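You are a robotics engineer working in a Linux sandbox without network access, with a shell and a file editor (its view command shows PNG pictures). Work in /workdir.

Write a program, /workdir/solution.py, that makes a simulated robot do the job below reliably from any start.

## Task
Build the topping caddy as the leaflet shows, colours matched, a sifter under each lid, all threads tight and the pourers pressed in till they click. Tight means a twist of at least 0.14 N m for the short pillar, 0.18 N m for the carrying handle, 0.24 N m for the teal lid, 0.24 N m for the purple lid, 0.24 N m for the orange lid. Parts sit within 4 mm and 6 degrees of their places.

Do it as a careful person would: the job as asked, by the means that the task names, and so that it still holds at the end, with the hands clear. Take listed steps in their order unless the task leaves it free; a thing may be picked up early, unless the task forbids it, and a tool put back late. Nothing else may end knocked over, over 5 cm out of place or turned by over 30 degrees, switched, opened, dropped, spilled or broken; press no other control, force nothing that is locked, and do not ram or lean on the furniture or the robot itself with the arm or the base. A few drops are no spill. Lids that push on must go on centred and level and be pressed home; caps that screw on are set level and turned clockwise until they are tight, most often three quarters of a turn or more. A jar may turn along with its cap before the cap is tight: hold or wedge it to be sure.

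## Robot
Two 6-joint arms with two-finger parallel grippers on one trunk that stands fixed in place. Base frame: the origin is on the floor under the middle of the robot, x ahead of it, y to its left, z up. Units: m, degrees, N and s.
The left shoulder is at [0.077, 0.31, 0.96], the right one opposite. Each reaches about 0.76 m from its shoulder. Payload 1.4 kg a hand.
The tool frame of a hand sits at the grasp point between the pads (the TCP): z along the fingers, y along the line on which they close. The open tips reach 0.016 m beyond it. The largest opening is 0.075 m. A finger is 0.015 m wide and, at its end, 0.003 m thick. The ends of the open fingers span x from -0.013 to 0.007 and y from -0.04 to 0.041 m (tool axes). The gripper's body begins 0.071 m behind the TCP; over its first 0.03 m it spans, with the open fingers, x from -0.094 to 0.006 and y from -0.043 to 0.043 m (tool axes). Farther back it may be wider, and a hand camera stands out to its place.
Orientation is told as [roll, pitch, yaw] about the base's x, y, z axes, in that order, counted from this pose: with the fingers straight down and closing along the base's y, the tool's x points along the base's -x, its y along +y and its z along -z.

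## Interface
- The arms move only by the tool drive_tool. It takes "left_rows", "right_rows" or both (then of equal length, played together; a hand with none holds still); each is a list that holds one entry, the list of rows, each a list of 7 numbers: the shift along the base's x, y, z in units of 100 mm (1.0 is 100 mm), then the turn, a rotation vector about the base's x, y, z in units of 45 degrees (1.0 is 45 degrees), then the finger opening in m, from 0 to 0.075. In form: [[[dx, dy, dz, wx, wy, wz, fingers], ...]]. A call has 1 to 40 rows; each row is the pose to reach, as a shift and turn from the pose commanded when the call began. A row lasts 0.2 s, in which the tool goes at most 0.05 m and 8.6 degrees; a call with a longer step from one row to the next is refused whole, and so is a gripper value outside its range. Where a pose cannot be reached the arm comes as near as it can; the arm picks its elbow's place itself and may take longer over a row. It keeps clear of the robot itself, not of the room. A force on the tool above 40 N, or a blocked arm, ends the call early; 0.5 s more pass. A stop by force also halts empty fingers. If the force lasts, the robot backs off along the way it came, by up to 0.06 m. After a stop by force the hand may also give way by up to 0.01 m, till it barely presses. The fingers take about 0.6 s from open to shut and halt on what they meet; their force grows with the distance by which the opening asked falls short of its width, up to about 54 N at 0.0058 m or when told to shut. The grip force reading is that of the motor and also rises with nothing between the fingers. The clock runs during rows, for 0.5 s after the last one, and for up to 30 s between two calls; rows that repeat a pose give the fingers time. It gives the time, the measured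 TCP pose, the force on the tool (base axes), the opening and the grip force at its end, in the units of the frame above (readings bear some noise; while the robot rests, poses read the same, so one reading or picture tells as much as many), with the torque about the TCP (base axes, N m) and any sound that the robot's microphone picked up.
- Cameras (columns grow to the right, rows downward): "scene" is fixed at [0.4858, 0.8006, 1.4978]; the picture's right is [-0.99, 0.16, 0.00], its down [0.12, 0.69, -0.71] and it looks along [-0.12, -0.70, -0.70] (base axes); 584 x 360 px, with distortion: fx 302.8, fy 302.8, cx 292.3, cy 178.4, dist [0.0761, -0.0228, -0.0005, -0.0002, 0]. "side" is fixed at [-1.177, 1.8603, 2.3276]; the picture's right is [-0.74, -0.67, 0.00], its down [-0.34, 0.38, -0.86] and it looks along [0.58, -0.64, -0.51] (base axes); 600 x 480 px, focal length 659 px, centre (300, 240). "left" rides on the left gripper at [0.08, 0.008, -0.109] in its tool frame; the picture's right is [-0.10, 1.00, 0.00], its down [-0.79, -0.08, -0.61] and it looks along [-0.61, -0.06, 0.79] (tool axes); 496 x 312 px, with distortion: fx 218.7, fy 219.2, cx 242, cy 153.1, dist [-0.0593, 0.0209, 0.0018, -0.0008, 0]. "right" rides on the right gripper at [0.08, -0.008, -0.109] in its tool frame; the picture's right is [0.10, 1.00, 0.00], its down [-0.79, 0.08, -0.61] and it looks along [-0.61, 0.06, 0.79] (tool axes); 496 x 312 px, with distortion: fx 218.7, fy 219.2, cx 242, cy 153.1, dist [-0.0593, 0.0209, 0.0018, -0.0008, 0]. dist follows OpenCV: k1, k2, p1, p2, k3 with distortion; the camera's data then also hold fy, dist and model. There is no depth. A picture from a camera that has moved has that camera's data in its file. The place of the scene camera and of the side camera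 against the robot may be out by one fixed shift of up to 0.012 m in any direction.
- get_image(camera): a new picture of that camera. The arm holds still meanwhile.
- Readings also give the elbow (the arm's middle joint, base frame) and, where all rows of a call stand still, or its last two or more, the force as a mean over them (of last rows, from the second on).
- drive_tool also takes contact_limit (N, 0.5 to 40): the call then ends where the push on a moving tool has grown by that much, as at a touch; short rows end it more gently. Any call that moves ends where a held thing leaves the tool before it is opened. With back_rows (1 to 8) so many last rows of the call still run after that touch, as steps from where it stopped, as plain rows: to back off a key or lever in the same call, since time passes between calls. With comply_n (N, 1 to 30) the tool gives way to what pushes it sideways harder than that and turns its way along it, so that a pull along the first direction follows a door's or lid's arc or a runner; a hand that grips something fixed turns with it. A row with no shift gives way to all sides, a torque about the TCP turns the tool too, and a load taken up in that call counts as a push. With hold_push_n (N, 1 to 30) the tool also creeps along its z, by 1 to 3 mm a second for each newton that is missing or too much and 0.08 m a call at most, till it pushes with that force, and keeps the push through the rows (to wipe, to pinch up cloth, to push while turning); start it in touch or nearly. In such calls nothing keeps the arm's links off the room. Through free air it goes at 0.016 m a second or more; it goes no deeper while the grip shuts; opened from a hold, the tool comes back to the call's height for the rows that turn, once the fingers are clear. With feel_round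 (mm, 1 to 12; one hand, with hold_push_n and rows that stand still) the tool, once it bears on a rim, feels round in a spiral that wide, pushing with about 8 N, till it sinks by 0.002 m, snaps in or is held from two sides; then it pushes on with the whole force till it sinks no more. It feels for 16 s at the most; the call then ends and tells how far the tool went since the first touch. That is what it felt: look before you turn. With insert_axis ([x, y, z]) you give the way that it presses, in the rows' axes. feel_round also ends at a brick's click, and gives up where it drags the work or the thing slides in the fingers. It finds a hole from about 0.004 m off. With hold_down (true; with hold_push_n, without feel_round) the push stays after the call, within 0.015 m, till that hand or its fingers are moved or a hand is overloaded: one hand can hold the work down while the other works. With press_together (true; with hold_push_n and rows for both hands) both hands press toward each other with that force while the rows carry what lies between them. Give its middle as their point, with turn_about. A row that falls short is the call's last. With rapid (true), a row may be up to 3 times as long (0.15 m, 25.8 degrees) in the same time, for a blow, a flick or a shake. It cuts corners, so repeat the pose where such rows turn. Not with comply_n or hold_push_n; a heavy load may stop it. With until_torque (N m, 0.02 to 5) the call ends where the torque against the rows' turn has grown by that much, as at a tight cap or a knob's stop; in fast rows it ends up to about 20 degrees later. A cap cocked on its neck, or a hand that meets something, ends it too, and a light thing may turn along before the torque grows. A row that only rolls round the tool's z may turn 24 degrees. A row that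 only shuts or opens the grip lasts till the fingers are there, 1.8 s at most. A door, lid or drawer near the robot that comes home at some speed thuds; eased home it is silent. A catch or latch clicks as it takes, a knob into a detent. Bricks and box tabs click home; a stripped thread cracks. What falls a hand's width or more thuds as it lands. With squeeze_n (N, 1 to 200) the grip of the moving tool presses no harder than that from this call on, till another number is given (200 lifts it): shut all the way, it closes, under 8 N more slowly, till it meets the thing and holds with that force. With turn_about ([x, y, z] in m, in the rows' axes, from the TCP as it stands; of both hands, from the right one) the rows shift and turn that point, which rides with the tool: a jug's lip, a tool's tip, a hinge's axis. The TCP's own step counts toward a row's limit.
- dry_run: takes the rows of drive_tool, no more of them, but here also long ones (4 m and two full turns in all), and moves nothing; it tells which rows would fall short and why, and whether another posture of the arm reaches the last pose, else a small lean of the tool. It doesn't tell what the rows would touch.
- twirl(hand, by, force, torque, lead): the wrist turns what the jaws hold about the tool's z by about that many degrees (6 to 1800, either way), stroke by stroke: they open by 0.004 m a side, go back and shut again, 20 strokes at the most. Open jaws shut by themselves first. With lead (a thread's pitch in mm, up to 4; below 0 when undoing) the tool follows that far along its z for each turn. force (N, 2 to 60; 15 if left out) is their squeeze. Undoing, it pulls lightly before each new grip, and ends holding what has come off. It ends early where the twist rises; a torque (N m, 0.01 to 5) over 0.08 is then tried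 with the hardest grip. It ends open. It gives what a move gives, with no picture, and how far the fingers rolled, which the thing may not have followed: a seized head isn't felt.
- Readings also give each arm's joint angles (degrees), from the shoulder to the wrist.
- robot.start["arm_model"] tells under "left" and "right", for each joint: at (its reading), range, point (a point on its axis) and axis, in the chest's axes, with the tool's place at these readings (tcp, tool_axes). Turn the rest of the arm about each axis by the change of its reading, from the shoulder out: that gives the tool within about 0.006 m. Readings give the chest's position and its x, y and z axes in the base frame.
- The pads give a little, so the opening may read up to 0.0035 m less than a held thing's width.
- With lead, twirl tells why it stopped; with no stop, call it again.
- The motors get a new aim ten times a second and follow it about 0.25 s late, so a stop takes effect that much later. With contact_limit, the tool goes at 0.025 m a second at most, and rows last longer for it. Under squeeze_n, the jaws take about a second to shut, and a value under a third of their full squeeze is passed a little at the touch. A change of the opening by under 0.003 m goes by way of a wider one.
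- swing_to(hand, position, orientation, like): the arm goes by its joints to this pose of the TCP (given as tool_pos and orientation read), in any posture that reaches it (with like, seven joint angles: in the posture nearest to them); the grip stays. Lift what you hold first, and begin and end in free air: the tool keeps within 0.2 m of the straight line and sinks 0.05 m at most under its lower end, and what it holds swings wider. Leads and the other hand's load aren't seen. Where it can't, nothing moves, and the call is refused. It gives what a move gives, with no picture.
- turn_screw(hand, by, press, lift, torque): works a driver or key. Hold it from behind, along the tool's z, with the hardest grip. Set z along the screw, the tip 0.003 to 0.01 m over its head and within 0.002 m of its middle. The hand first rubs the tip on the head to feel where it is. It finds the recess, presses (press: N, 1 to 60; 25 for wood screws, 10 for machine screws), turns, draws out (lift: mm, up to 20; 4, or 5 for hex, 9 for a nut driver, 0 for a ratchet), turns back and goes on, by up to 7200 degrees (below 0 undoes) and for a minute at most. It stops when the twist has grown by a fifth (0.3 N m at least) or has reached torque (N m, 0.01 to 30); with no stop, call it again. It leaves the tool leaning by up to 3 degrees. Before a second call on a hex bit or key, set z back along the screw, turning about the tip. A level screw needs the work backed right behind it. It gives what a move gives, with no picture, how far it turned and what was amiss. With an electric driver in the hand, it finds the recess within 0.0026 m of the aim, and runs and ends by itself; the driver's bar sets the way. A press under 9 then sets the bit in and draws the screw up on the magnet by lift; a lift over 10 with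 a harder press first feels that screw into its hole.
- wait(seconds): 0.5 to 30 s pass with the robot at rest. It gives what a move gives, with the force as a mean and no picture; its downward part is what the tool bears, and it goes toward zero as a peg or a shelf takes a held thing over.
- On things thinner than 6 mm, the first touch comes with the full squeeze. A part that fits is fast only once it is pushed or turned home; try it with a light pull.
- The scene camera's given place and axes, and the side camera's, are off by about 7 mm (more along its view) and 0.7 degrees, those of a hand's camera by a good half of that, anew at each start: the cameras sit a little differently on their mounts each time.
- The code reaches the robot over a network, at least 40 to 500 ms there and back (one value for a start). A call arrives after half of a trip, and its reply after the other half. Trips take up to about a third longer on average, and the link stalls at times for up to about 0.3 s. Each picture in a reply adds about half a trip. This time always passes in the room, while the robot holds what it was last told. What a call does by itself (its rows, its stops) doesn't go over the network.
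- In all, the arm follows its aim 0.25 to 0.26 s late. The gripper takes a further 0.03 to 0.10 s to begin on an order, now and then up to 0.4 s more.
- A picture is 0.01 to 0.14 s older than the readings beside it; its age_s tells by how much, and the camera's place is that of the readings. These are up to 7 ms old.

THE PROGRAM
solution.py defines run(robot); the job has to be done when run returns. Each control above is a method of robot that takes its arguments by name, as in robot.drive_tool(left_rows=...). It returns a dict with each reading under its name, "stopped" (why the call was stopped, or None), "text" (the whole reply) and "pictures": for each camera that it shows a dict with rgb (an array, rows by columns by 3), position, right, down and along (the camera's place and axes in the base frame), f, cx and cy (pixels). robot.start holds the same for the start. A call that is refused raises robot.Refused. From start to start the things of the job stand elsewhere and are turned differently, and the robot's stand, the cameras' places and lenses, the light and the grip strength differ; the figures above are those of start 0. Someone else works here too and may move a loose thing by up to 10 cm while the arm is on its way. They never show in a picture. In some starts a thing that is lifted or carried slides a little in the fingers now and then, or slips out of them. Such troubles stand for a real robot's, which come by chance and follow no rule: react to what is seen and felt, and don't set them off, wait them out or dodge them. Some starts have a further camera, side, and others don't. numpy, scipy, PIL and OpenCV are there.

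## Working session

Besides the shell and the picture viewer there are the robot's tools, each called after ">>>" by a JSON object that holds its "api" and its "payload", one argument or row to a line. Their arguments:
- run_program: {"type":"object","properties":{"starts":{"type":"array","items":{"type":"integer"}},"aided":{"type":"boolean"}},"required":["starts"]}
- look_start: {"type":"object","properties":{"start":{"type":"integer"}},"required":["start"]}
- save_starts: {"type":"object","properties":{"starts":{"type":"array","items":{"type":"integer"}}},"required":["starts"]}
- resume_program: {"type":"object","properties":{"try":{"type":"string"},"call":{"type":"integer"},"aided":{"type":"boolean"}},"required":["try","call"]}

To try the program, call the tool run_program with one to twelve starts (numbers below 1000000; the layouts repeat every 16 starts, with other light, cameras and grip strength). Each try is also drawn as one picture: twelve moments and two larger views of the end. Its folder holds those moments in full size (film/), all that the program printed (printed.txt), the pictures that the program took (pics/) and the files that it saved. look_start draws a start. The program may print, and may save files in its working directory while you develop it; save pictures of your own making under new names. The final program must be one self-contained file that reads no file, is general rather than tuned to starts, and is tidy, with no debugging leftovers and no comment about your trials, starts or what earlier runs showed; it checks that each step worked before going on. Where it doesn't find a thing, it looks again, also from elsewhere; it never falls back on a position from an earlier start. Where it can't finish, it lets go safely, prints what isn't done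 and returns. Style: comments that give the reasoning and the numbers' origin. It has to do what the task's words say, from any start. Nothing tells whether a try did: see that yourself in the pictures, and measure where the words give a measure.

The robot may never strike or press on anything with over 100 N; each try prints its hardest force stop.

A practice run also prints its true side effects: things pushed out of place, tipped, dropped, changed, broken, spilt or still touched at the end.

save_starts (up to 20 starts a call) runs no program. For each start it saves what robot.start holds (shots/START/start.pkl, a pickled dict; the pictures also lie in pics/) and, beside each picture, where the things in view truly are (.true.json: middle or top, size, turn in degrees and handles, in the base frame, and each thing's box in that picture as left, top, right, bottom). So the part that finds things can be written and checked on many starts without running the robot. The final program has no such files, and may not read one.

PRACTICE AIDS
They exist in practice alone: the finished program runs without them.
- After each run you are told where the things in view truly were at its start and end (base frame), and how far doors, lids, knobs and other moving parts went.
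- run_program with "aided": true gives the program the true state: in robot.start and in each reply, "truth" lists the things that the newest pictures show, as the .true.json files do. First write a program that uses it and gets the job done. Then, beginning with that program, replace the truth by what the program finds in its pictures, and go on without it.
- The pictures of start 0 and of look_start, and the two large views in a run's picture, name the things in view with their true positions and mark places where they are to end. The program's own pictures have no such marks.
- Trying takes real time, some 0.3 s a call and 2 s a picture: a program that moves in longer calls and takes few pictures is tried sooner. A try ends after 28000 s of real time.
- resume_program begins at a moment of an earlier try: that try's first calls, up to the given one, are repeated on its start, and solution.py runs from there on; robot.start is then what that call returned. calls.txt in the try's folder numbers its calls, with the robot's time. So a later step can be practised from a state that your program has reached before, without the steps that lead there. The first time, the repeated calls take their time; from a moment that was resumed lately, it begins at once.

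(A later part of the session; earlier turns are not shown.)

```bash
cd /workdir; cat src/h_skills.py
```

```text
# -------------------------------------------------------------------- skills

# A part is pinched `height` above its foot, with the point of the pads that lies `depth` beyond the TCP.
Grip = namedtuple('Grip', 'height depth width')
GRIPS = {kind: [Grip(*np.array(g) * MM) for g in grips] for kind, grips in {
    'base': [(43.3, 7, 24.5)], 'pillar': [(19, 7, 24.5)], 'plate': [(17, 8, 30)], 'handle': [(117, 2, 31.4)],
    'cruet': [(82, 0, 46), (127, 6, 23.2)], 'pourer': [(24, 8, 25.2)], 'shaker': [(68, 0, 46)],
    'sifter': [(17.5, 9, 42)], 'lid': [(14, 6, 51.6)], 'closed shaker': [(94, 6, 51.6)]}.items()}
WEIGHTS = {'base': 5, 'pillar': 0.3, 'plate': 1.5, 'handle': 0.4, 'cruet': 1, 'pourer': 0.1, 'shaker': 0.7, 'sifter': 0.1, 'lid': 0.1}
LEANS, TURNS = np.arange(0, 86, 7.5) * DEG, np.arange(-120, 121, 7.5) * DEG
STANDOFF = 45 * MM      # from here the hand's camera sees a part just beyond the fingertips
LIFT, HOVER = 30 * MM, 15 * MM      # a part is raised by this much, and brought this high over its entry
# A thread's drag grows over its last 30 degrees, to about 0.12 N m over the asked twist; then comes a hard stop.
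SPARE_TWIST = 0.1       # over the asked twist: the reading holds 0.04 N m of friction and 0.03 of noise
STOP_TWIST = 0.23       # and this much over it is only read at the stop
LONGEST_THREAD = 2600 * DEG     # 4 mm at a pitch of 1 mm, a turn to find its start, and half as much again
TOUCH = 1.5             # N: enough to keep a part down on its seat, too little to shift the base
PLAY = 14 * MM          # the fingers open this much wider than a part
# Where on the bench the cameras look for parts.
STATIONS = {'left': [(0.50, 0.06), (0.39, 0.20), (0.39, 0.32), (0.40, 0.45), (0.58, 0.38)],
            'right': [(0.50, 0.06), (0.39, -0.10), (0.38, -0.22), (0.39, -0.33), (0.55, -0.26), (0.67, -0.12), (0.67, -0.28)]}
SIGHTS = np.array([(0, 58), (30, 48), (-30, 62), (50, 40), (-50, 40)]) * DEG     # heading and elevation, round by round

Hold = namedtuple('Hold', 'arm grip lean heading')


def hold_pose(hold, foot, turn=0.0):
    """The tool pose in which a hand holds an upright part whose foot is at that point."""
    T = hand_pose(foot + Z * hold.grip.height, hold.heading + turn, hold.lean)
    return shifted(T, -hold.grip.depth * T[:3, 2])


def backed_off(T, way=STANDOFF):
    """T drawn back halfway between straight up and along the fingers."""
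    return shifted(T, way * unit(Z - T[:3, 2]))


def opening(grip):
    return min(grip.width + PLAY, OPEN)


def strokes(comfort):
    """For each of TURNS, how far the hand can go on clockwise from there."""
    runs = np.zeros(len(TURNS))
    for i in range(1, len(TURNS)):
        runs[i] = (runs[i - 1] + TURNS[i] - TURNS[i - 1]) * (min(comfort[i - 1], comfort[i]) > 0.3)
    return runs


class Seat(namedtuple('Seat', 'parent at rest entry play torque')):
    """Where a part's foot belongs on its parent. It comes to lie `rest` above that before it is screwed
    or pressed home; `entry` above it, the two are just clear of each other. It goes in from `play` to the side."""

    def world(self, above=0.0):
        return (self.parent.world() if self.parent else pose()) @ pose(self.at + Z * above)

    def offset(self, part):
        """The part's foot in the seat's frame."""
        return apply(inverse(self.world()), part.world()[:3, 3])


class Worker(Mover):
    """Picks parts up and brings them to their seats."""

    def glance(self, arm, point, *wishes, **more):
        """Looks at a point, if the camera can get there."""
        with suppress(NoWay):
            return self.look_at(arm, point, *wishes, **more)
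        return {}

    def nearer_arm(self, point):
        return self.left if point[1] > 0.03 else self.right

    def survey(self):
        """Looks over the bench until each part has been seen from two places. A part that got lost
        is looked for first where it was."""
        for turn, elevation in SIGHTS:
            for arm in self.arms:
                lost = [p.world()[:2, 3] for p in self.missing() if p.sightings and self.nearer_arm(p.middle()) is arm]
                for x, y in lost:
                    if self.missing():
                        self.glance(arm, (x, y, TABLE + 0.03), 0.33, turn, elevation)
                self.confirm(arm, turn)
            for arm in self.arms:
                for x, y in STATIONS[arm.side]:
                    if self.missing():
                        self.glance(arm, (x, y, TABLE + 0.03), 0.28, turn, elevation)
                self.confirm(arm, turn)
            if all(p.known and p.sightings > 1 for p in self.parts):
                return
        raise Trouble('not found: ' + ', '.join(p.name for p in self.parts if not p.known or p.sightings < 2))

    def confirm(self, arm, turn):
        """Takes a closer look at the parts on this arm's side that have been seen only once."""
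        for part in self.parts:
            if part.known and part.sightings < 2 and self.nearer_arm(part.middle()) is arm:
                if not self.glance(arm, part.middle(), 0.2 + part.shape.size / 2, turn + 15 * DEG, ignore=[part]).get(part):
                    part.known = False
        self.park(arm)

    def comfort(self, arm, paths, width, ignore, support):
        """For paths (n, steps, 4, 4): 1 where all along there is room to spare, down to 0 where there is none."""
        q = arm.solve(paths)
        score = np.minimum(arm.room(q).min(1) / (10 * DEG), 1)
        for step in range(paths.shape[1]):
            ok = score > 0
            if ok.any():
                score[ok] = np.minimum(score[ok], self.clearance(arm, q[ok, step], width, ignore, support) / (12 * MM))
        return score

    def holds_at(self, arm, grip, part, foot, rise, support):
        """The comfort of each hold (lean, turn) on a part at `foot` that is to rise or sink by `rise`."""
        T = [hold_pose(Hold(arm, grip, lean, arm.bearing(foot) + turn), foot) for lean in LEANS for turn in TURNS]
        paths = np.array([[S, shifted(S, Z * rise), backed_off(S, STANDOFF / 2), backed_off(S)] for S in T])
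        score = self.comfort(arm, paths, opening(grip), self.family(part) + [self.other(arm)], support).reshape(len(LEANS), -1)
        return score - (score > 0) * 0.03 * (TURNS / (60 * DEG)) ** 2

    def rise(self, part):
        """How far a part has to be lifted to be free."""
        return max(LIFT, part.seat.entry + HOVER - part.seat.offset(part)[2]) if part.parent else LIFT

    def merit(self, hold, part, comfort):
        """The hand's own camera judges a fit best at a middling lean. What has failed before counts less."""
        failures = sum(h.arm is hold.arm and abs(h.lean - hold.lean) < 10 * DEG for h in part.tried)
        return comfort * (1 - 0.2 * ((hold.lean - 33 * DEG) / (40 * DEG)) ** 2) * 0.6 ** failures

    def plan(self, part, seat):
        """The best holds, for taking a part and for setting it on its seat, and their score. Both have the same lean."""
        best, foot, goal = (0, None, None), part.world()[:3, 3], seat.world()[:3, 3]
        kind = 'closed shaker' if self.family(part)[-1].shape.kind == 'lid' and part.shape.kind == 'shaker' else part.shape.kind
        for arm, grip in product(self.arms, GRIPS[kind]):
            take = self.holds_at(arm, grip, part, foot, self.rise(part), part.parent or self.rack)
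            if take.max() <= 0:
                continue
            give = self.holds_at(arm, grip, part, goal, seat.entry + HOVER, seat.parent)
            for i, lean in enumerate(LEANS):
                pairs, runs = np.minimum(take[i][:, None], give[i]), strokes(give[i])
                turn = arm.bearing(goal) + TURNS - (arm.bearing(foot) + TURNS)[:, None]
                if part is self.plate:      # it has to arrive with its holes over the pockets
                    pairs[np.abs(wrap(turn + yaw_of(part.world()) - yaw_of(seat.world()), np.pi)) > 4 * DEG] = 0
                if seat.torque:             # the thread should catch in the first stroke
                    pairs = pairs * np.minimum(runs / (90 * DEG), 1) ** 0.5
                a, b = np.unravel_index(pairs.argmax(), pairs.shape)
                hold = Hold(arm, grip, lean, arm.bearing(foot) + TURNS[a])
                score = self.merit(hold, part, pairs[a, b])
                if score > best[0]:
                    best = score, hold, hold._replace(heading=arm.bearing(goal) + TURNS[b])
        self.note('plan', part, *best)  # DEV
        return best

    def fingers(self, arm, width, **options):
        """Opens or shuts the fingers without moving the arm."""
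        return self.send(arm, [arm.command], width, **options)

    def grasp(self, hold, part):
        """Shuts the hand on a part, which the pads centre and square up between them."""
        arm, grip = hold.arm, hold.grip
        self.fingers(arm, 0.0)
        if not -5 * MM < arm.width - grip.width < 2 * MM:
            raise Trouble(f'the fingers closed to {arm.width / MM:.0f} mm on the {part.name}')

    def take_over(self, hold, part):
        """From now on the part rides with the hand, its axis midway between the pads."""
        arm, grip = hold.arm, hold.grip
        part.hand_over(arm, np.r_[0.4 * MM, 3 * MM, 0.4 * MM, 2 * DEG, 0.5 * DEG, 2 * DEG])
        axis = part.local[:3, 2]
        J = np.zeros((2, len(self.belief.cov)))
        J[:, part.slot] = lever(axis * grip.height)[1], lever(axis)[1] - np.eye(6)[1]
        self.belief.observe(J, -np.array([apply(part.local, Z * grip.height)[1], axis[1]]), [0.25 * MM, 0.3 * DEG])
        arm.held, arm.in_hand, arm.pinch, arm.load = part, part.local, arm.width, WEIGHTS[part.shape.kind]

    def allow_slip(self, arm, scale):
        """A held part may slide along the pads, mostly downward, and swing between them."""
        swing = lever(arm.held.local[:3, 3] - Z * 6 * MM) @ np.r_[0, 0, 0, Y]
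        modes = np.array([np.r_[arm.world()[2, :3], 0, 0, 0] * MM, swing * 0.8 * DEG, np.eye(6)[0] * 0.2 * MM, np.eye(6)[2] * 0.2 * MM])
        self.belief.cov[arm.held.slot, arm.held.slot] += scale ** 2 * modes.T @ modes

    def check_held(self, arm, eye=None):
        """Looks at the held part, and again with more doubt if it is not as it was. Gives what was seen."""
        for scale in (1, 6):
            self.allow_slip(arm, scale)
            seen = self.look(eye or arm, [arm.held])
            if seen[arm.held] is not False:
                break
        return seen

    def approach(self, hold, part):
        """Brings the open hand to a part, makes sure by sight that it is still there, and shuts the fingers on it."""
        arm = hold.arm
        part.tried.append(hold)
        self.park(self.other(arm))
        self.travel(arm, backed_off(hold_pose(hold, part.world()[:3, 3])), opening(hold.grip))
        for doubt in (0, 6):
            self.belief.loosen(part.bottom().slot, spread(doubt, 0, 0, doubt))
            seen = self.look(arm, self.family(part))
            if any(seen.get(p) for p in self.family(part.bottom())):
                break
        else:
            part.known = part.parent is not None
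            raise Trouble(f'the {part.name} is not where it was')
        T = hold_pose(hold, part.world()[:3, 3])
        self.glide(arm, backed_off(T, 25 * MM))
        self.glide(arm, T, 0.04)
        self.settle(arm, T, 1.6 * MM)
        self.grasp(hold, part)

    def pick(self, hold, part):
        arm, rise = hold.arm, self.rise(part)
        self.approach(hold, part)
        arm.origin = hold, part.world()
        self.take_over(hold, part)
        self.glide(arm, shifted(arm.world(), Z * rise), 0.04)

    def tool_for(self, part, seat, heading):
        """The tool pose that puts the held part at `seat`, turned about its axis to suit the hand's heading."""
        T = seat @ inverse(part.local)
        turn = wrap(heading - heading_of(T))
        if part in (self.base, self.plate):     # these have to face the way that is asked
            turn -= wrap(turn, part.shape.symmetry)
        return turned(T, seat[:3, 3], seat[:3, 2] * turn)

    def doubt(self, part, seat):
        """How unsure it is where the part's foot is over its seat: the largest spread, and its heading."""
        spreads, ways = np.linalg.eigh(self.covariance(part, seat.parent)[:2, :2])
        return np.sqrt(spreads[1]), np.arctan2(ways[1, 1], ways[0, 1])

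    def line_up(self, hold, part, seat, least_views):
        """Lines the held part up over its seat. A camera tells little along its line of sight, so if need be
        the other hand's camera goes to look across the way that is least sure."""
        arm, watcher = hold.arm, self.other(hold.arm)
        caddy, point = self.family(self.base), seat.world(seat.entry + 5 * MM)[:3, 3]
        seen = self.check_held(arm)
        there = any(seen.get(p) for p in caddy)
        for views in range(3):
            doubt, way = self.doubt(part, seat)
            self.note('doubt', doubt, way)  # DEV
            if there and views >= least_views and doubt < seat.play * 0.6:
                break
            seen = self.glance(watcher, point, 0.18, way + np.pi / 2 - watcher.bearing(point), 30 * DEG,
                               ignore=[part, seat.parent], radius=min(part.shape.radius, 25 * MM))
            there = there or any(seen.get(p) for p in caddy)
            if self.doubt(part, seat)[0] > 0.9 * doubt:     # another look from there would not help
                break
        self.park(watcher)      # the robot would not let the holding wrist sink close by it
        if not there:
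            raise Trouble('the caddy is not where it was')
        T = self.tool_for(part, seat.world(seat.entry + 4 * MM), hold.heading)
        self.glide(arm, T, 0.03)
        self.settle(arm, T, min(seat.play * 0.7, 1.2 * MM))

    def stir(self, arm, T, radius):
        """Presses lightly while the hand spirals out from T and back, so that a part on a rim finds its hole."""
        t = np.linspace(0, 1, 38)[1:, None]
        spiral = radius * np.minimum(t / 0.8, (1 - t) / 0.2) * (X * np.cos(8 * np.pi * t) + Y * np.sin(8 * np.pi * t))
        self.drive(arm, arm.solve([shifted(T, v) for v in spiral]), wrench=np.r_[-Z * TOUCH, 0, 0, 0])

    def lower(self, hold, part, seat):
        """Lets the part down in short steps, so that it never bears hard on a rim. True if it got all the way."""
        arm, top = hold.arm, seat.entry + 4 * MM
        for height in np.linspace(top, seat.rest, int((top - seat.rest) / (13 * MM)) + 2)[1:]:
            self.glide(arm, self.tool_for(part, seat.world(height - 3 * MM), hold.heading), 0.025, wrench=np.zeros(6))
            for radius in (3 * MM, 5.5 * MM, None):
                self.note('lowered', arm, part, seat, height)  # DEV
                above = seat.offset(part)[2]
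                if above < height + 2.2 * MM:
                    break
                if not radius:
                    return False
                self.stir(arm, self.tool_for(part, seat.world(above - 1.5 * MM), hold.heading), radius)
        return True

    def insert(self, hold, part, seat):
        """Carries the held part to its seat and lets it down there. If it stays on a rim, it is lifted and aimed anew."""
        arm = hold.arm
        self.travel(arm, self.tool_for(part, seat.world(seat.entry + HOVER), hold.heading))
        for attempt in range(4):
            self.line_up(hold, part, seat, attempt > 0)
            if self.lower(hold, part, seat):
                return self.set_in(arm, seat)
            self.glide(arm, self.tool_for(part, seat.world(seat.entry + 8 * MM), hold.heading), 0.03)
            self.belief.loosen(part.slot, spread(1, 1, 0.5, 0.5))
            self.belief.loosen(seat.parent.slot, spread(1, 0.1, 0.1, 0.3))
        raise Trouble(f'the {part.name} does not go in')

    def set_in(self, arm, seat):
        """The held part has got down to its seat, which from here on tells where it is."""
        part, across = arm.held, seat.play / MM / 3
        self.belief.observe(part.relative_jacobian(seat.parent)[:3], seat.world(seat.rest)[:3, 3] - part.world()[:3, 3],
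                            spread(2 * across, 2, 0, 0)[:3])
        self.take_as_seated(part, seat, across)
        arm.held = None

    def take_as_seated(self, part, seat, across):
        """Puts a part on its seat in the belief. It sinks by `rest` as it is fastened, and turns if it has a thread."""
        yaw = yaw_of(inverse(seat.world()) @ part.world())
        part.put(seat.parent, upright(seat.at + Z * seat.rest / 2, yaw), spread(across, 0.3 + seat.rest / MM / 4, 0.4, 15 if seat.torque else 2))
        part.seat = seat

    def relax(self, arm):
        """Stops pushing and bearing, so that the arm will not spring off when the fingers open."""
        arm.load = 0.0
        self.glide(arm, arm.world(), wrench=np.zeros(6))

    def open_hand(self, hold):
        self.relax(hold.arm)
        self.fingers(hold.arm, opening(hold.grip))

    def wind(self, arm, axis, angle, speed, wrench, lead_in=0, **options):
        """Turns the hand about the upright through the point `axis`, at `speed` (rad/s), after `lead_in` rows at rest."""
        n = int(abs(angle) / (speed * ROW)) + 1
        poses = [turned(arm.world(), axis, Z * angle * t) for t in np.r_[[0] * lead_in, np.arange(1, n + 1) / n, 1, 1]]
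        return self.drive(arm, arm.solve(poses), wrench=wrench, **options)

    def stroke(self, hold, part):
        """The hold from which the hand can turn the seated part farthest, and the heading at which it ends."""
        arm, foot = hold.arm, part.world()[:3, 3]
        comfort = self.holds_at(arm, hold.grip, part, foot, 0, part.parent)
        runs = np.minimum([strokes(row) for row in comfort], 135 * DEG)
        i, k = np.unravel_index(np.argmax(runs - 0.5 * np.abs(LEANS - hold.lean)[:, None] - 0.05 * np.abs(TURNS - runs / 2)), runs.shape)
        if not runs[i, k]:
            raise Trouble(f'there is no room to turn the {part.name}')
        start = arm.bearing(foot) + TURNS[k]
        return hold._replace(lean=LEANS[i], heading=start), start - runs[i, k]

    def feel(self, hold, part):
        """The soft arm gives way to a seated part until the pads are centred on it, which tells where its axis is."""
        arm, up = hold.arm, part.world()[:3, 2] * hold.grip.height
        across, way = arm.world()[:3, 1], part.world()[:3, 3] + up - arm.world()[:3, 3]
        self.belief.loosen((part.parent if part.shape.kind == 'lid' else self.base).slot, spread(0.5, 0, 0, 0.2))
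        J = across @ (lever(up) @ part.relative_jacobian(arm))[:3]
        self.belief.observe(J[None], np.array([-way @ across]), [0.5 * MM])
        self.note('feel', way @ across)  # DEV

    def regrip(self, hold, part):
        arm = hold.arm
        self.open_hand(hold)
        self.glide(arm, hold_pose(hold, part.world()[:3, 3]), 0.09)
        self.grasp(hold, part)
        self.feel(hold, part)

    def tighten(self, arm, part, end):
        """Turns on in short steps till the thread is at its stop. False if it still runs or the stroke ends."""
        twist, firm, begun = 0.0, 0, heading_of(arm.world())
        while wrap(heading_of(arm.world()) - end) > 0 and wrap(begun - heading_of(arm.world())) < 60 * DEG:
            step = (6 if twist < part.seat.torque + SPARE_TWIST else 4) * DEG
            reply = self.wind(arm, part.world()[:3, 3], -step, 20 * DEG, np.r_[0, 0, 0, 0, 0, -max(twist, 0)])
            twist = reply[arm.side + '_ft_torque'][2]
            self.note('twist', arm, part, twist)  # DEV
            firm += twist > part.seat.torque + SPARE_TWIST
            if twist > part.seat.torque + STOP_TWIST or firm > 4:
                return True
        return False

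    def first_stroke(self, hold, part):
        """The heading up to which the hand can turn a seated part as it holds it now."""
        arm, foot = hold.arm, part.world()[:3, 3]
        comfort = self.holds_at(arm, hold.grip, part, foot, 0, part.parent)[np.argmin(np.abs(LEANS - hold.lean))]
        return hold.heading - strokes(comfort)[np.argmin(np.abs(TURNS + arm.bearing(foot) - hold.heading))]

    def screw(self, hold, part, end, next_stroke, push=TOUCH):
        """Turns a part clockwise, stroke by stroke, until it is tight. The first stroke ends at the heading `end`."""
        arm, run = hold.arm, 0.0
        while run < LONGEST_THREAD:
            run += max(wrap(heading_of(arm.world()) - end), 45 * DEG)
            while wrap(heading_of(arm.world()) - end) > 8 * DEG:
                reply = self.wind(arm, part.world()[:3, 3], wrap(end - heading_of(arm.world())), 35 * DEG,
                                  np.r_[0, 0, -push, 0, 0, 0], until_torque=0.2)
                self.note('stroke', arm, part)  # DEV
                self.feel(hold, part)
                if not reply['stopped']:
                    break
                if self.tighten(arm, part, end):
                    self.fasten(arm, part)
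                    return hold
            hold, end = next_stroke
            self.regrip(hold, part)
        raise Trouble(f'the {part.name} does not get tight')

    def fasten(self, arm, part):
        """The part is home now, with the pillar's flats square to the pads."""
        part.put(part.parent, upright(part.seat.at, heading_of(arm.world()) - yaw_of(part.parent.world())), spread(0.3, 0.3, 0.3, 4))
        part.fast = True

    def leave(self, hold, part):
        """Lets go of a part, draws back and looks at it."""
        self.open_hand(hold)
        self.belief.loosen(part.bottom().slot, spread(1, 0, 0, 0.5))
        self.glide(hold.arm, backed_off(hold.arm.world()))
        return self.look(hold.arm, self.family(part))

    def set_down(self, hold, part, T):
        """Stands the held part on the bench or in the rack, at the pose T, and keeps hold of it."""
        arm = hold.arm
        self.travel(arm, self.tool_for(part, shifted(T, Z * LIFT), hold.heading))
        self.check_held(arm)
        self.settle(arm, self.tool_for(part, shifted(T, Z * 20 * MM), hold.heading))
        self.glide(arm, self.tool_for(part, shifted(T, -Z * 3 * MM), hold.heading), 0.025, wrench=np.zeros(6))
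        self.belief.observe(part.jacobian()[2:3], T[2:3, 3] - part.world()[2, 3], [2 * MM])
        part.hand_over(None, spread(1, 0, 0, 1))
        self.belief.replace(part.slot, np.eye(len(self.belief.cov))[part.slot] * np.c_[[1, 1, 0, 0, 0, 1]], spread(0, 0.3, 0.2, 0))
        part.local, arm.held = upright(np.r_[part.world()[:2, 3], T[2, 3]], yaw_of(part.world())), None

    def free_spots(self, part):
        """Places on the bench with room round them, the best first."""
        spots = np.array([(x, y, TABLE) for x in np.arange(0.35, 0.6, 0.04) for y in np.arange(-0.36, 0.4, 0.04)])
        gaps = np.min([p.shape.footprint(apply(inverse(p.world()), spots)) for p in self.things() if p.bottom() is not part], 0)
        order = np.argsort(np.abs(spots[:, 1]) / 4 - np.minimum(gaps, 0.08))
        return spots[order[gaps[order] > part.shape.radius + 10 * MM]]

    def stage(self, part, seat):
        """Moves a part to a free spot from which it can be taken to its seat."""
        here = part.local
        for spot in self.free_spots(part)[:12]:
            part.local = pose(spot)
            onward = self.plan(part, seat)[0]
            part.local = here
            score, take, give = self.plan(part, Seat(None, spot, 0, LIFT - HOVER, 0, 0)) if onward else (0, None, None)
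            if score:
                self.pick(take, part)
                self.set_down(give, part, pose(spot))
                return self.leave(give, part)
        raise Trouble(f'neither arm can take the {part.name} to its place')

    def put_back(self, arm):
        """Returns the held part to where it came from or, failing that, to any free spot."""
        part, (hold, T) = arm.held, arm.origin
        if arm.room(arm.solve(self.tool_for(part, T, hold.heading))) < 0:       # then the picture of it has misled
            part.put(arm, arm.in_hand, spread(2, 2, 3, 3))
        if part.seat:
            return self.insert(hold, part, part.seat)
        for place in [T] + [upright(spot) for spot in self.free_spots(part)]:
            with suppress(NoWay):
                return self.set_down(hold if place is T else hold._replace(heading=arm.bearing(place[:3, 3])), part, place)
        raise Trouble(f'there is nowhere to put the {part.name} down')

    def let_go(self, arm):
        """Frees a hand, whatever it was doing."""
        if arm.held:
            self.put_back(arm)
        if self.clearance(arm, arm.posture()[None])[0] < MARGIN:
            self.relax(arm)
            if arm.aim < arm.width - MM:
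                self.fingers(arm, min(arm.width + PLAY, OPEN))
            with suppress(NoWay):
                self.glide(arm, backed_off(arm.world()), 0.04)
```

```bash
cd /workdir; cat src/i_job.py
```

```text
# ----------------------------------------------------------------------- job

# Where the base is moved to (x, y, turn). There both arms reach every pocket, with room to turn the lids.
WORK_PLACE = np.array([0.43, -0.03, -103 * DEG])
LID_PUSH = np.array([4.0, 9.0])     # N along the fingers and down: then a shaker stays put while its thread runs
LID_RUN = 680 * DEG     # how far a lid turns before it is snug
FOOT_GRIP = Grip(16 * MM, 6 * MM, 45.4 * MM)    # so low on a shaker, one hand leaves the other room at the lid
# The hand at the lid turns through this much. Its heading stays 120 to 240 degrees from that of the hand
# at the foot, which keeps the two 12 mm apart.
LAST_STROKE = 50 * DEG
FACINGS = np.array([170, 190, 205, 220, 240]) * DEG
TRIES = 6               # at each step
Meeting = namedtuple('Meeting', 'foot heading facing')
# `seat` gives the part's seat when the time has come; `on_the_way` is done while it is in the air, `finish` once it lies there.
Step = namedtuple('Step', 'part seat finish on_the_way', defaults=(None, None))


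class Undone(Trouble):
    """The step before this one has to be done again."""


def seat_mm(parent, at, rest, entry, play, torque=0.0):
    return Seat(parent, np.array(at) * MM, rest * MM, entry * MM, play * MM, torque)


class Job(Worker):
    """The leaflet's steps, in its order."""

    done = 0        # how many of them

    def pocket(self, colour):
        """A jar is aimed midway between its pocket and the plate's hole over it."""
        pocket = np.r_[POCKETS[colour], POCKET_FLOOR] * MM
        holes = apply(self.plate.local, np.c_[HOLES, np.zeros(len(HOLES))])[:, :2]
        hole = holes[np.linalg.norm(holes - pocket[:2], axis=1).argmin()]
        return seat_mm(self.base, np.r_[(pocket[:2] + hole) / 2, pocket[2]] / MM, 0, 43, 3)

    def steps(self):
        """Heights are in mm, from the parts' models; the twists are those that the task asks for."""
        def on(*seat):
            return lambda: seat_mm(*seat)

        def pocket(colour):
            return lambda: self.pocket(colour)

        # The middle jar of a row goes in first, while there is room on both sides of it.
        oils, spices = ('red', 'green', 'yellow'), ('purple', 'orange', 'teal')
        yield Step(self.pillar, on(self.base, (0, 0, 24.3), 4, 10, 1.2, 0.14), self.screw_in)
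        yield Step(self.base, None, self.move_base)
        yield Step(self.plate, on(self.base, (0, 0, 50.3), 0, 31, 1.6))
        yield Step(self.handle, on(self.plate, (0, 0, 22), 4, 9, 1.2, 0.18), self.screw_in)
        for c in oils:
            yield Step(self.cruets[c], pocket(c))
        for c in oils:
            yield Step(self.pourers[c], on(self.cruets[c], (0, 0, 120.6), 9, 14, 2), self.press)
        for c in spices:
            yield Step(self.shakers[c], pocket(c))
        for c, sifter in zip(spices, self.sifters):
            yield Step(sifter, on(self.shakers[c], (0, 0, 79.4), 0, 8, 1.6))
        # A shaker spins in its pocket long before its lid is tight, and there is no room there for a second hand.
        # So the lid is run down in place, and the shaker is lifted out for the last twist and put back.
        for c in spices:
            yield Step(self.lids[c], on(self.shakers[c], (0, 0, 80), 3.5, 18, 1.6, 0.24), self.run_down)
            yield Step(self.shakers[c], pocket(c), on_the_way=self.tighten_aloft)

    def work_place(self):
        """The pose for the base that is nearest to WORK_PLACE and clear of all else, or its present one if that will do."""
        others = np.vstack([apply(p.world(), p.shape.skin) for p in self.things() if p.bottom() is not self.base])
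        others = np.unique(np.round(others[:, :2] / (4 * MM)), axis=0) * 4 * MM @ [1, 1j]
        now = np.r_[self.base.world()[:2, 3], WORK_PLACE[2] + wrap(yaw_of(self.base.world()) - WORK_PLACE[2])]
        places = np.array([now, *(WORK_PLACE + np.array(list(product(range(-3, 9), range(-4, 11), range(-5, 10)))) * [10 * MM, 10 * MM, 4 * DEG])])
        gaps = []
        for x, y, turn in places:
            local = (others - complex(x, y)) * np.exp(-1j * turn)
            gaps.append(np.hypot(*np.maximum(np.abs([local.real, local.imag]) - BOARD[0, :, None] * MM, 0)).min())
        cost = (((places - WORK_PLACE) / [25 * MM, 35 * MM, 12 * DEG]) ** 2).sum(1) + (np.maximum(22 * MM - np.array(gaps), 0) / (9 * MM)) ** 2
        cost[1:] += np.where(np.array(gaps[1:]) > 8 * MM, 0.7, np.inf)
        x, y, turn = places[np.argmin(cost)]
        return upright((x, y, TABLE), turn)

    def move_base(self):
        """The tight pillar serves as a knob by which to carry the base to the work place. Dragged, the base would unscrew."""
        base, pillar, goal = self.base, self.pillar, self.work_place()
        turn = wrap(yaw_of(goal) - yaw_of(base.world()))
        if length(goal[:2, 3] - base.world()[:2, 3]) < MM and abs(turn) < DEG:
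            return
        best = 0, None
        for arm in self.arms:
            # The pads have to meet flats, and the hand needs room at the end to try the twist again.
            holds = [Hold(arm, GRIPS['base'][0], lean, yaw_of(pillar.world()) + k * 60 * DEG) for lean in LEANS[2:7] for k in range(6)]
            ends = [[hold_pose(h, base.world()[:3, 3]), hold_pose(h, goal[:3, 3], turn), hold_pose(h, goal[:3, 3], turn - 20 * DEG)] for h in holds]
            paths = np.array([[S for T in poses for S in (T, backed_off(T))] for poses in ends])
            for hold, score in zip(holds, self.comfort(arm, paths, opening(holds[0].grip), [base, pillar, self.other(arm)], None)):
                best = max(best, (self.merit(hold, base, score - 0.05 * abs(wrap(hold.heading - arm.bearing(goal[:3, 3])))), hold), key=lambda b: b[0])
        self.note('plan', base, best[0], best[1], best[1] and best[1]._replace(heading=best[1].heading + turn))  # DEV
        hold = best[1]
        if not hold:
            raise Trouble('neither arm can move the base')
        self.pick(hold, base)
        self.set_down(hold._replace(heading=hold.heading + turn), base, goal)
        self.relax(hold.arm)
        # Were the pillar off its stop, the handle would turn it on, and the plate with it.
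        pillar.fast = self.tighten(hold.arm, pillar, heading_of(hold.arm.world()) - 20 * DEG)
        self.belief.loosen(base.slot, spread(1, 0, 0, 4))
        self.leave(hold, base)
        if not pillar.fast:
            raise Undone('the pillar came loose')

    def screw_in(self, hold, part):
        self.feel(hold, part)
        hold = self.screw(hold, part, self.first_stroke(hold, part), self.stroke(hold, part))
        # At the stop the base may turn along, and the plate may be dragged round a little.
        self.belief.loosen(self.base.slot, spread(1, 0, 0, 6 if part is self.pillar else 2))
        self.belief.loosen(self.plate.slot, spread(0.3, 0, 0, 2))
        return hold

    def press(self, hold, pourer):
        """Presses a pourer in, harder and harder (N) till it has snapped, and once more."""
        arm = hold.arm
        for push in (3, 6, 9, 12):
            snapped = self.snaps
            self.drive(arm, arm.solve([arm.world()] * 3), wrench=np.r_[0, 0, -push, 0, 0, 0])
            self.note('press', arm, pourer, pourer.seat, push)  # DEV
            if snapped and push > 3:
                self.fasten(arm, pourer)
                return hold
        raise Trouble(f'the {pourer.name} does not snap in')

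    def run_down(self, hold, lid):
        """Runs a lid down its thread while the shaker stands in its pocket."""
        self.parts = [p for p in self.parts if p is lid or p.parent is not lid.parent]      # the sifter is out of sight now
        self.feel(hold, lid)
        arm, end, next_stroke, run = hold.arm, self.first_stroke(hold, lid), self.stroke(hold, lid), 0.0
        for _ in range(30):
            begun = heading_of(arm.world())
            if wrap(begun - end) > 8 * DEG:
                ahead = rot(Z * (begun + wrap(end - begun) / 2)) @ X
                self.wind(arm, lid.world()[:3, 3], wrap(end - begun), 35 * DEG, np.r_[LID_PUSH @ [ahead, -Z], 0, 0, 0], 2)
                self.note('stroke', arm, lid)  # DEV
                run += wrap(begun - heading_of(arm.world()))
            if run > LID_RUN:
                break
            hold, end = next_stroke
            self.regrip(hold, lid)
        lid.put(lid.parent, pose(lid.seat.at), spread(0.3, 0.5, 0.3, 15))
        return hold

    def meeting(self, hold, shaker):
        """Where the shaker can hang by its lid, as low as may be, for the other hand to take it by the foot."""
        arm, helper = hold.arm, self.other(hold.arm)
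        options = [Meeting(np.array([x, y, TABLE + z]), -helper.sign * heading * DEG, facing) for z, heading, x, y, facing in product(
            (0.13, 0.16, 0.19, 0.22, 0.25), (105, 90, 75, 60), (0.33, 0.36, 0.39), (-0.08, -0.04, 0, 0.04, 0.08), FACINGS)]
        ignore = self.family(shaker) + self.arms
        low = [hold_pose(Hold(helper, FOOT_GRIP, np.pi / 2, m.heading), m.foot) for m in options]
        score = self.comfort(helper, np.array([[T, shifted(T, -STANDOFF * T[:3, 2])] for T in low]), opening(FOOT_GRIP), ignore, None)
        high = [[hold_pose(hold._replace(heading=m.heading + m.facing - a), m.foot) for a in (0, LAST_STROKE)] for m in options]
        score = np.minimum(score, self.comfort(arm, np.array(high), opening(hold.grip), ignore, None))
        for p in self.things():
            if p not in ignore:
                gaps = p.shape.distance(apply(inverse(p.world()), np.array([m.foot for m in options]))) - shaker.shape.radius
                score = np.minimum(score, gaps / MARGIN)
        best = np.argmax(score - (score > 0) * [m.foot[2] - TABLE + 0.2 * abs(m.facing - np.pi - LAST_STROKE / 2) for m in options]
                         + (score > 0))
        self.note('meeting', score[best], options[best])  # DEV
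        if score[best] <= 0:
            raise Trouble(f'there is no room for both hands on the {shaker.name}')
        return options[best]

    def tighten_aloft(self, whole, shaker):
        """One hand has lifted the shaker by its lid; the other holds its foot against the last twist."""
        arm, helper, lid = whole.arm, self.other(whole.arm), self.family(shaker)[-1]
        if lid.fast:
            return
        meeting = self.meeting(whole, shaker)
        top = whole._replace(grip=GRIPS['lid'][0], heading=meeting.heading + meeting.facing)
        low, end = Hold(helper, FOOT_GRIP, np.pi / 2, meeting.heading), top.heading - LAST_STROKE
        self.travel(arm, self.tool_for(shaker, pose(meeting.foot), top.heading))
        T = hold_pose(low, shaker.world()[:3, 3])
        self.travel(helper, shifted(T, -STANDOFF * T[:3, 2]), opening(FOOT_GRIP))
        seen = self.check_held(arm, helper)
        if seen[shaker] is False and self.check_held(arm)[shaker] is False:
            lid.hand_over(arm, spread(0.3, 0.3, 0.3, 0))
            shaker.put(self.base, pose(shaker.seat.at), spread(1, 0.3, 0.4, 15))
            arm.held, arm.origin = lid, (arm.origin[0]._replace(grip=top.grip), None)
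            raise Undone(f'the {shaker.name} does not hang from its lid')
        try:
            T = hold_pose(low, shaker.world()[:3, 3])
            self.glide(helper, T, 0.04)
            self.settle(helper, T)
            self.grasp(low, shaker)
            self.take_over(low, shaker)
            arm.held, arm.load = None, 0.0
            self.checkpoint('both', (top, end, whole, low))  # DEV
            self.screw(top, lid, end, (top, end), 0.0)
        finally:
            if helper.held:
                self.glide(arm, arm.world(), wrench=np.zeros(6))
                self.grasp(top, lid)
                self.take_over(whole, shaker)
                helper.held = None
            self.open_hand(low)
            self.glide(helper, shifted(helper.world(), -STANDOFF * helper.world()[:3, 2]))
        self.check_held(arm, helper)
        self.park(helper)

    def check_seated(self, part, seen):
        """A part that is not fastened has to be seen on its seat."""
        for turn in (0, 40 * DEG):
            if not any(seen.get(p) for p in self.family(part)):
                self.belief.loosen(part.slot, spread(2, 3, 2, 5))
                seen = self.glance(self.nearer_arm(part.middle()), part.middle(), 0.2 + part.shape.size / 2, turn, ignore=self.family(part))
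        if not any(seen.get(p) for p in self.family(part)):
            raise Trouble(f'the {part.name} is not on its seat')
        # The task allows 4 mm and 6 degrees. The jars only pass the plate if it is turned by under 2 degrees.
        askew = part is self.plate and abs(wrap(yaw_of(part.local), np.pi)) > 1.5 * DEG
        if askew or length(part.seat.offset(part)) > 4 * MM or tilt_of(part.local) > 5 * DEG:
            raise Trouble(f'the {part.name} does not sit right')

    def fit(self, step):
        """Does a step, or what is left of it."""
        if not step.seat:
            return step.finish()
        part, seat = step.part, step.seat()
        score, take, hold = self.plan(part, seat)
        if not score and not part.seat:
            self.stage(part, seat)
            score, take, hold = self.plan(part, seat)
        if not score:
            raise Trouble(f'neither arm can get at the {part.name}')
        if part.seat and step.finish:
            self.approach(hold, part)
        else:
            self.pick(take, part)
            if step.on_the_way:
                step.on_the_way(hold, part)
            self.insert(hold, part, seat)
        self.checkpoint('in', hold)  # DEV
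        if step.finish:
            hold = step.finish(hold, part)
        seen = self.leave(hold, part)
        if not step.finish:
            self.check_seated(part, seen)

    def free_hands(self):
        for arm in sorted(self.arms, key=lambda a: a.held is not None):
            self.let_go(arm)
            with suppress(NoWay):
                self.park(arm)

    def seek_on_seat(self, part, seat):
        """A part that slipped may have fallen onto its seat."""
        below = part.local
        self.take_as_seated(part, seat, 1.5)
        part.known, part.sightings = True, 1
        for turn in (0, 40 * DEG):
            seen = self.glance(self.nearer_arm(part.middle()), part.middle(), 0.2 + part.shape.size / 2, turn, ignore=self.family(part))
            if any(seen.get(p) for p in self.family(part)):
                part.sightings = 2
                return
        part.put(None, below, LOOSE)
        part.known, part.seat = False, None

    def recover(self, step):
        """Frees the hands, makes sure of the caddy and of the part at hand, and finds whatever is lost."""
        self.free_hands()
        base, part = self.base, step.part
        for doubt, turn in ((3, 0), (8, 30 * DEG), (20, -30 * DEG)):
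            self.belief.loosen(base.slot, spread(doubt, 0, 0, 2 + doubt / 3))
            seen = self.glance(self.nearer_arm(base.middle()), base.middle(), 0.33, turn, ignore=self.family(base))
            if seen.get(base) or seen.get(self.plate) and self.plate.seat:
                break
        else:
            base.known = False
        if step.seat and base.known and not part.known:
            self.seek_on_seat(part, step.seat())
        elif part.known and part.bottom() is not base:
            self.belief.loosen(part.slot, spread(4, 0, 0, 4))
            part.sightings = 1
        self.survey()

    def build(self):
        """Works through the steps. Where one goes wrong, the scene is looked over and the step is taken up again."""
        steps, troubles, shaken = list(self.steps()), Counter(), False
        self.survey()
        self.checkpoint('survey')  # DEV
        while self.done < len(steps):
            step = steps[self.done]
            try:
                if shaken:
                    self.recover(step)
                self.fit(step)
            except Trouble as trouble:
                troubles[step] += 1
                if troubles[step] == TRIES:
                    raise
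                print(f'{trouble}; trying again')
                self.note('trouble', trouble)  # DEV
                self.done, shaken = self.done - isinstance(trouble, Undone), True
            else:
                self.done, shaken, self.snaps, step.part.tried = self.done + 1, False, 0, []
                self.note('done', step.part)  # DEV

    def checkpoint(self, *what):  # DEV
        pass  # DEV


def run(robot):
    job = Job(robot)
    try:
        job.build()
        print('the caddy is built')
    except Trouble as trouble:
        print(f'giving up: {trouble}')
        print('not done:', ', '.join(dict.fromkeys(step.part.name for step in list(job.steps())[job.done:])))
    for _ in range(3):
        try:
            return job.free_hands()
        except Trouble as trouble:
            print(f'could not get the hands clear: {trouble}')
```

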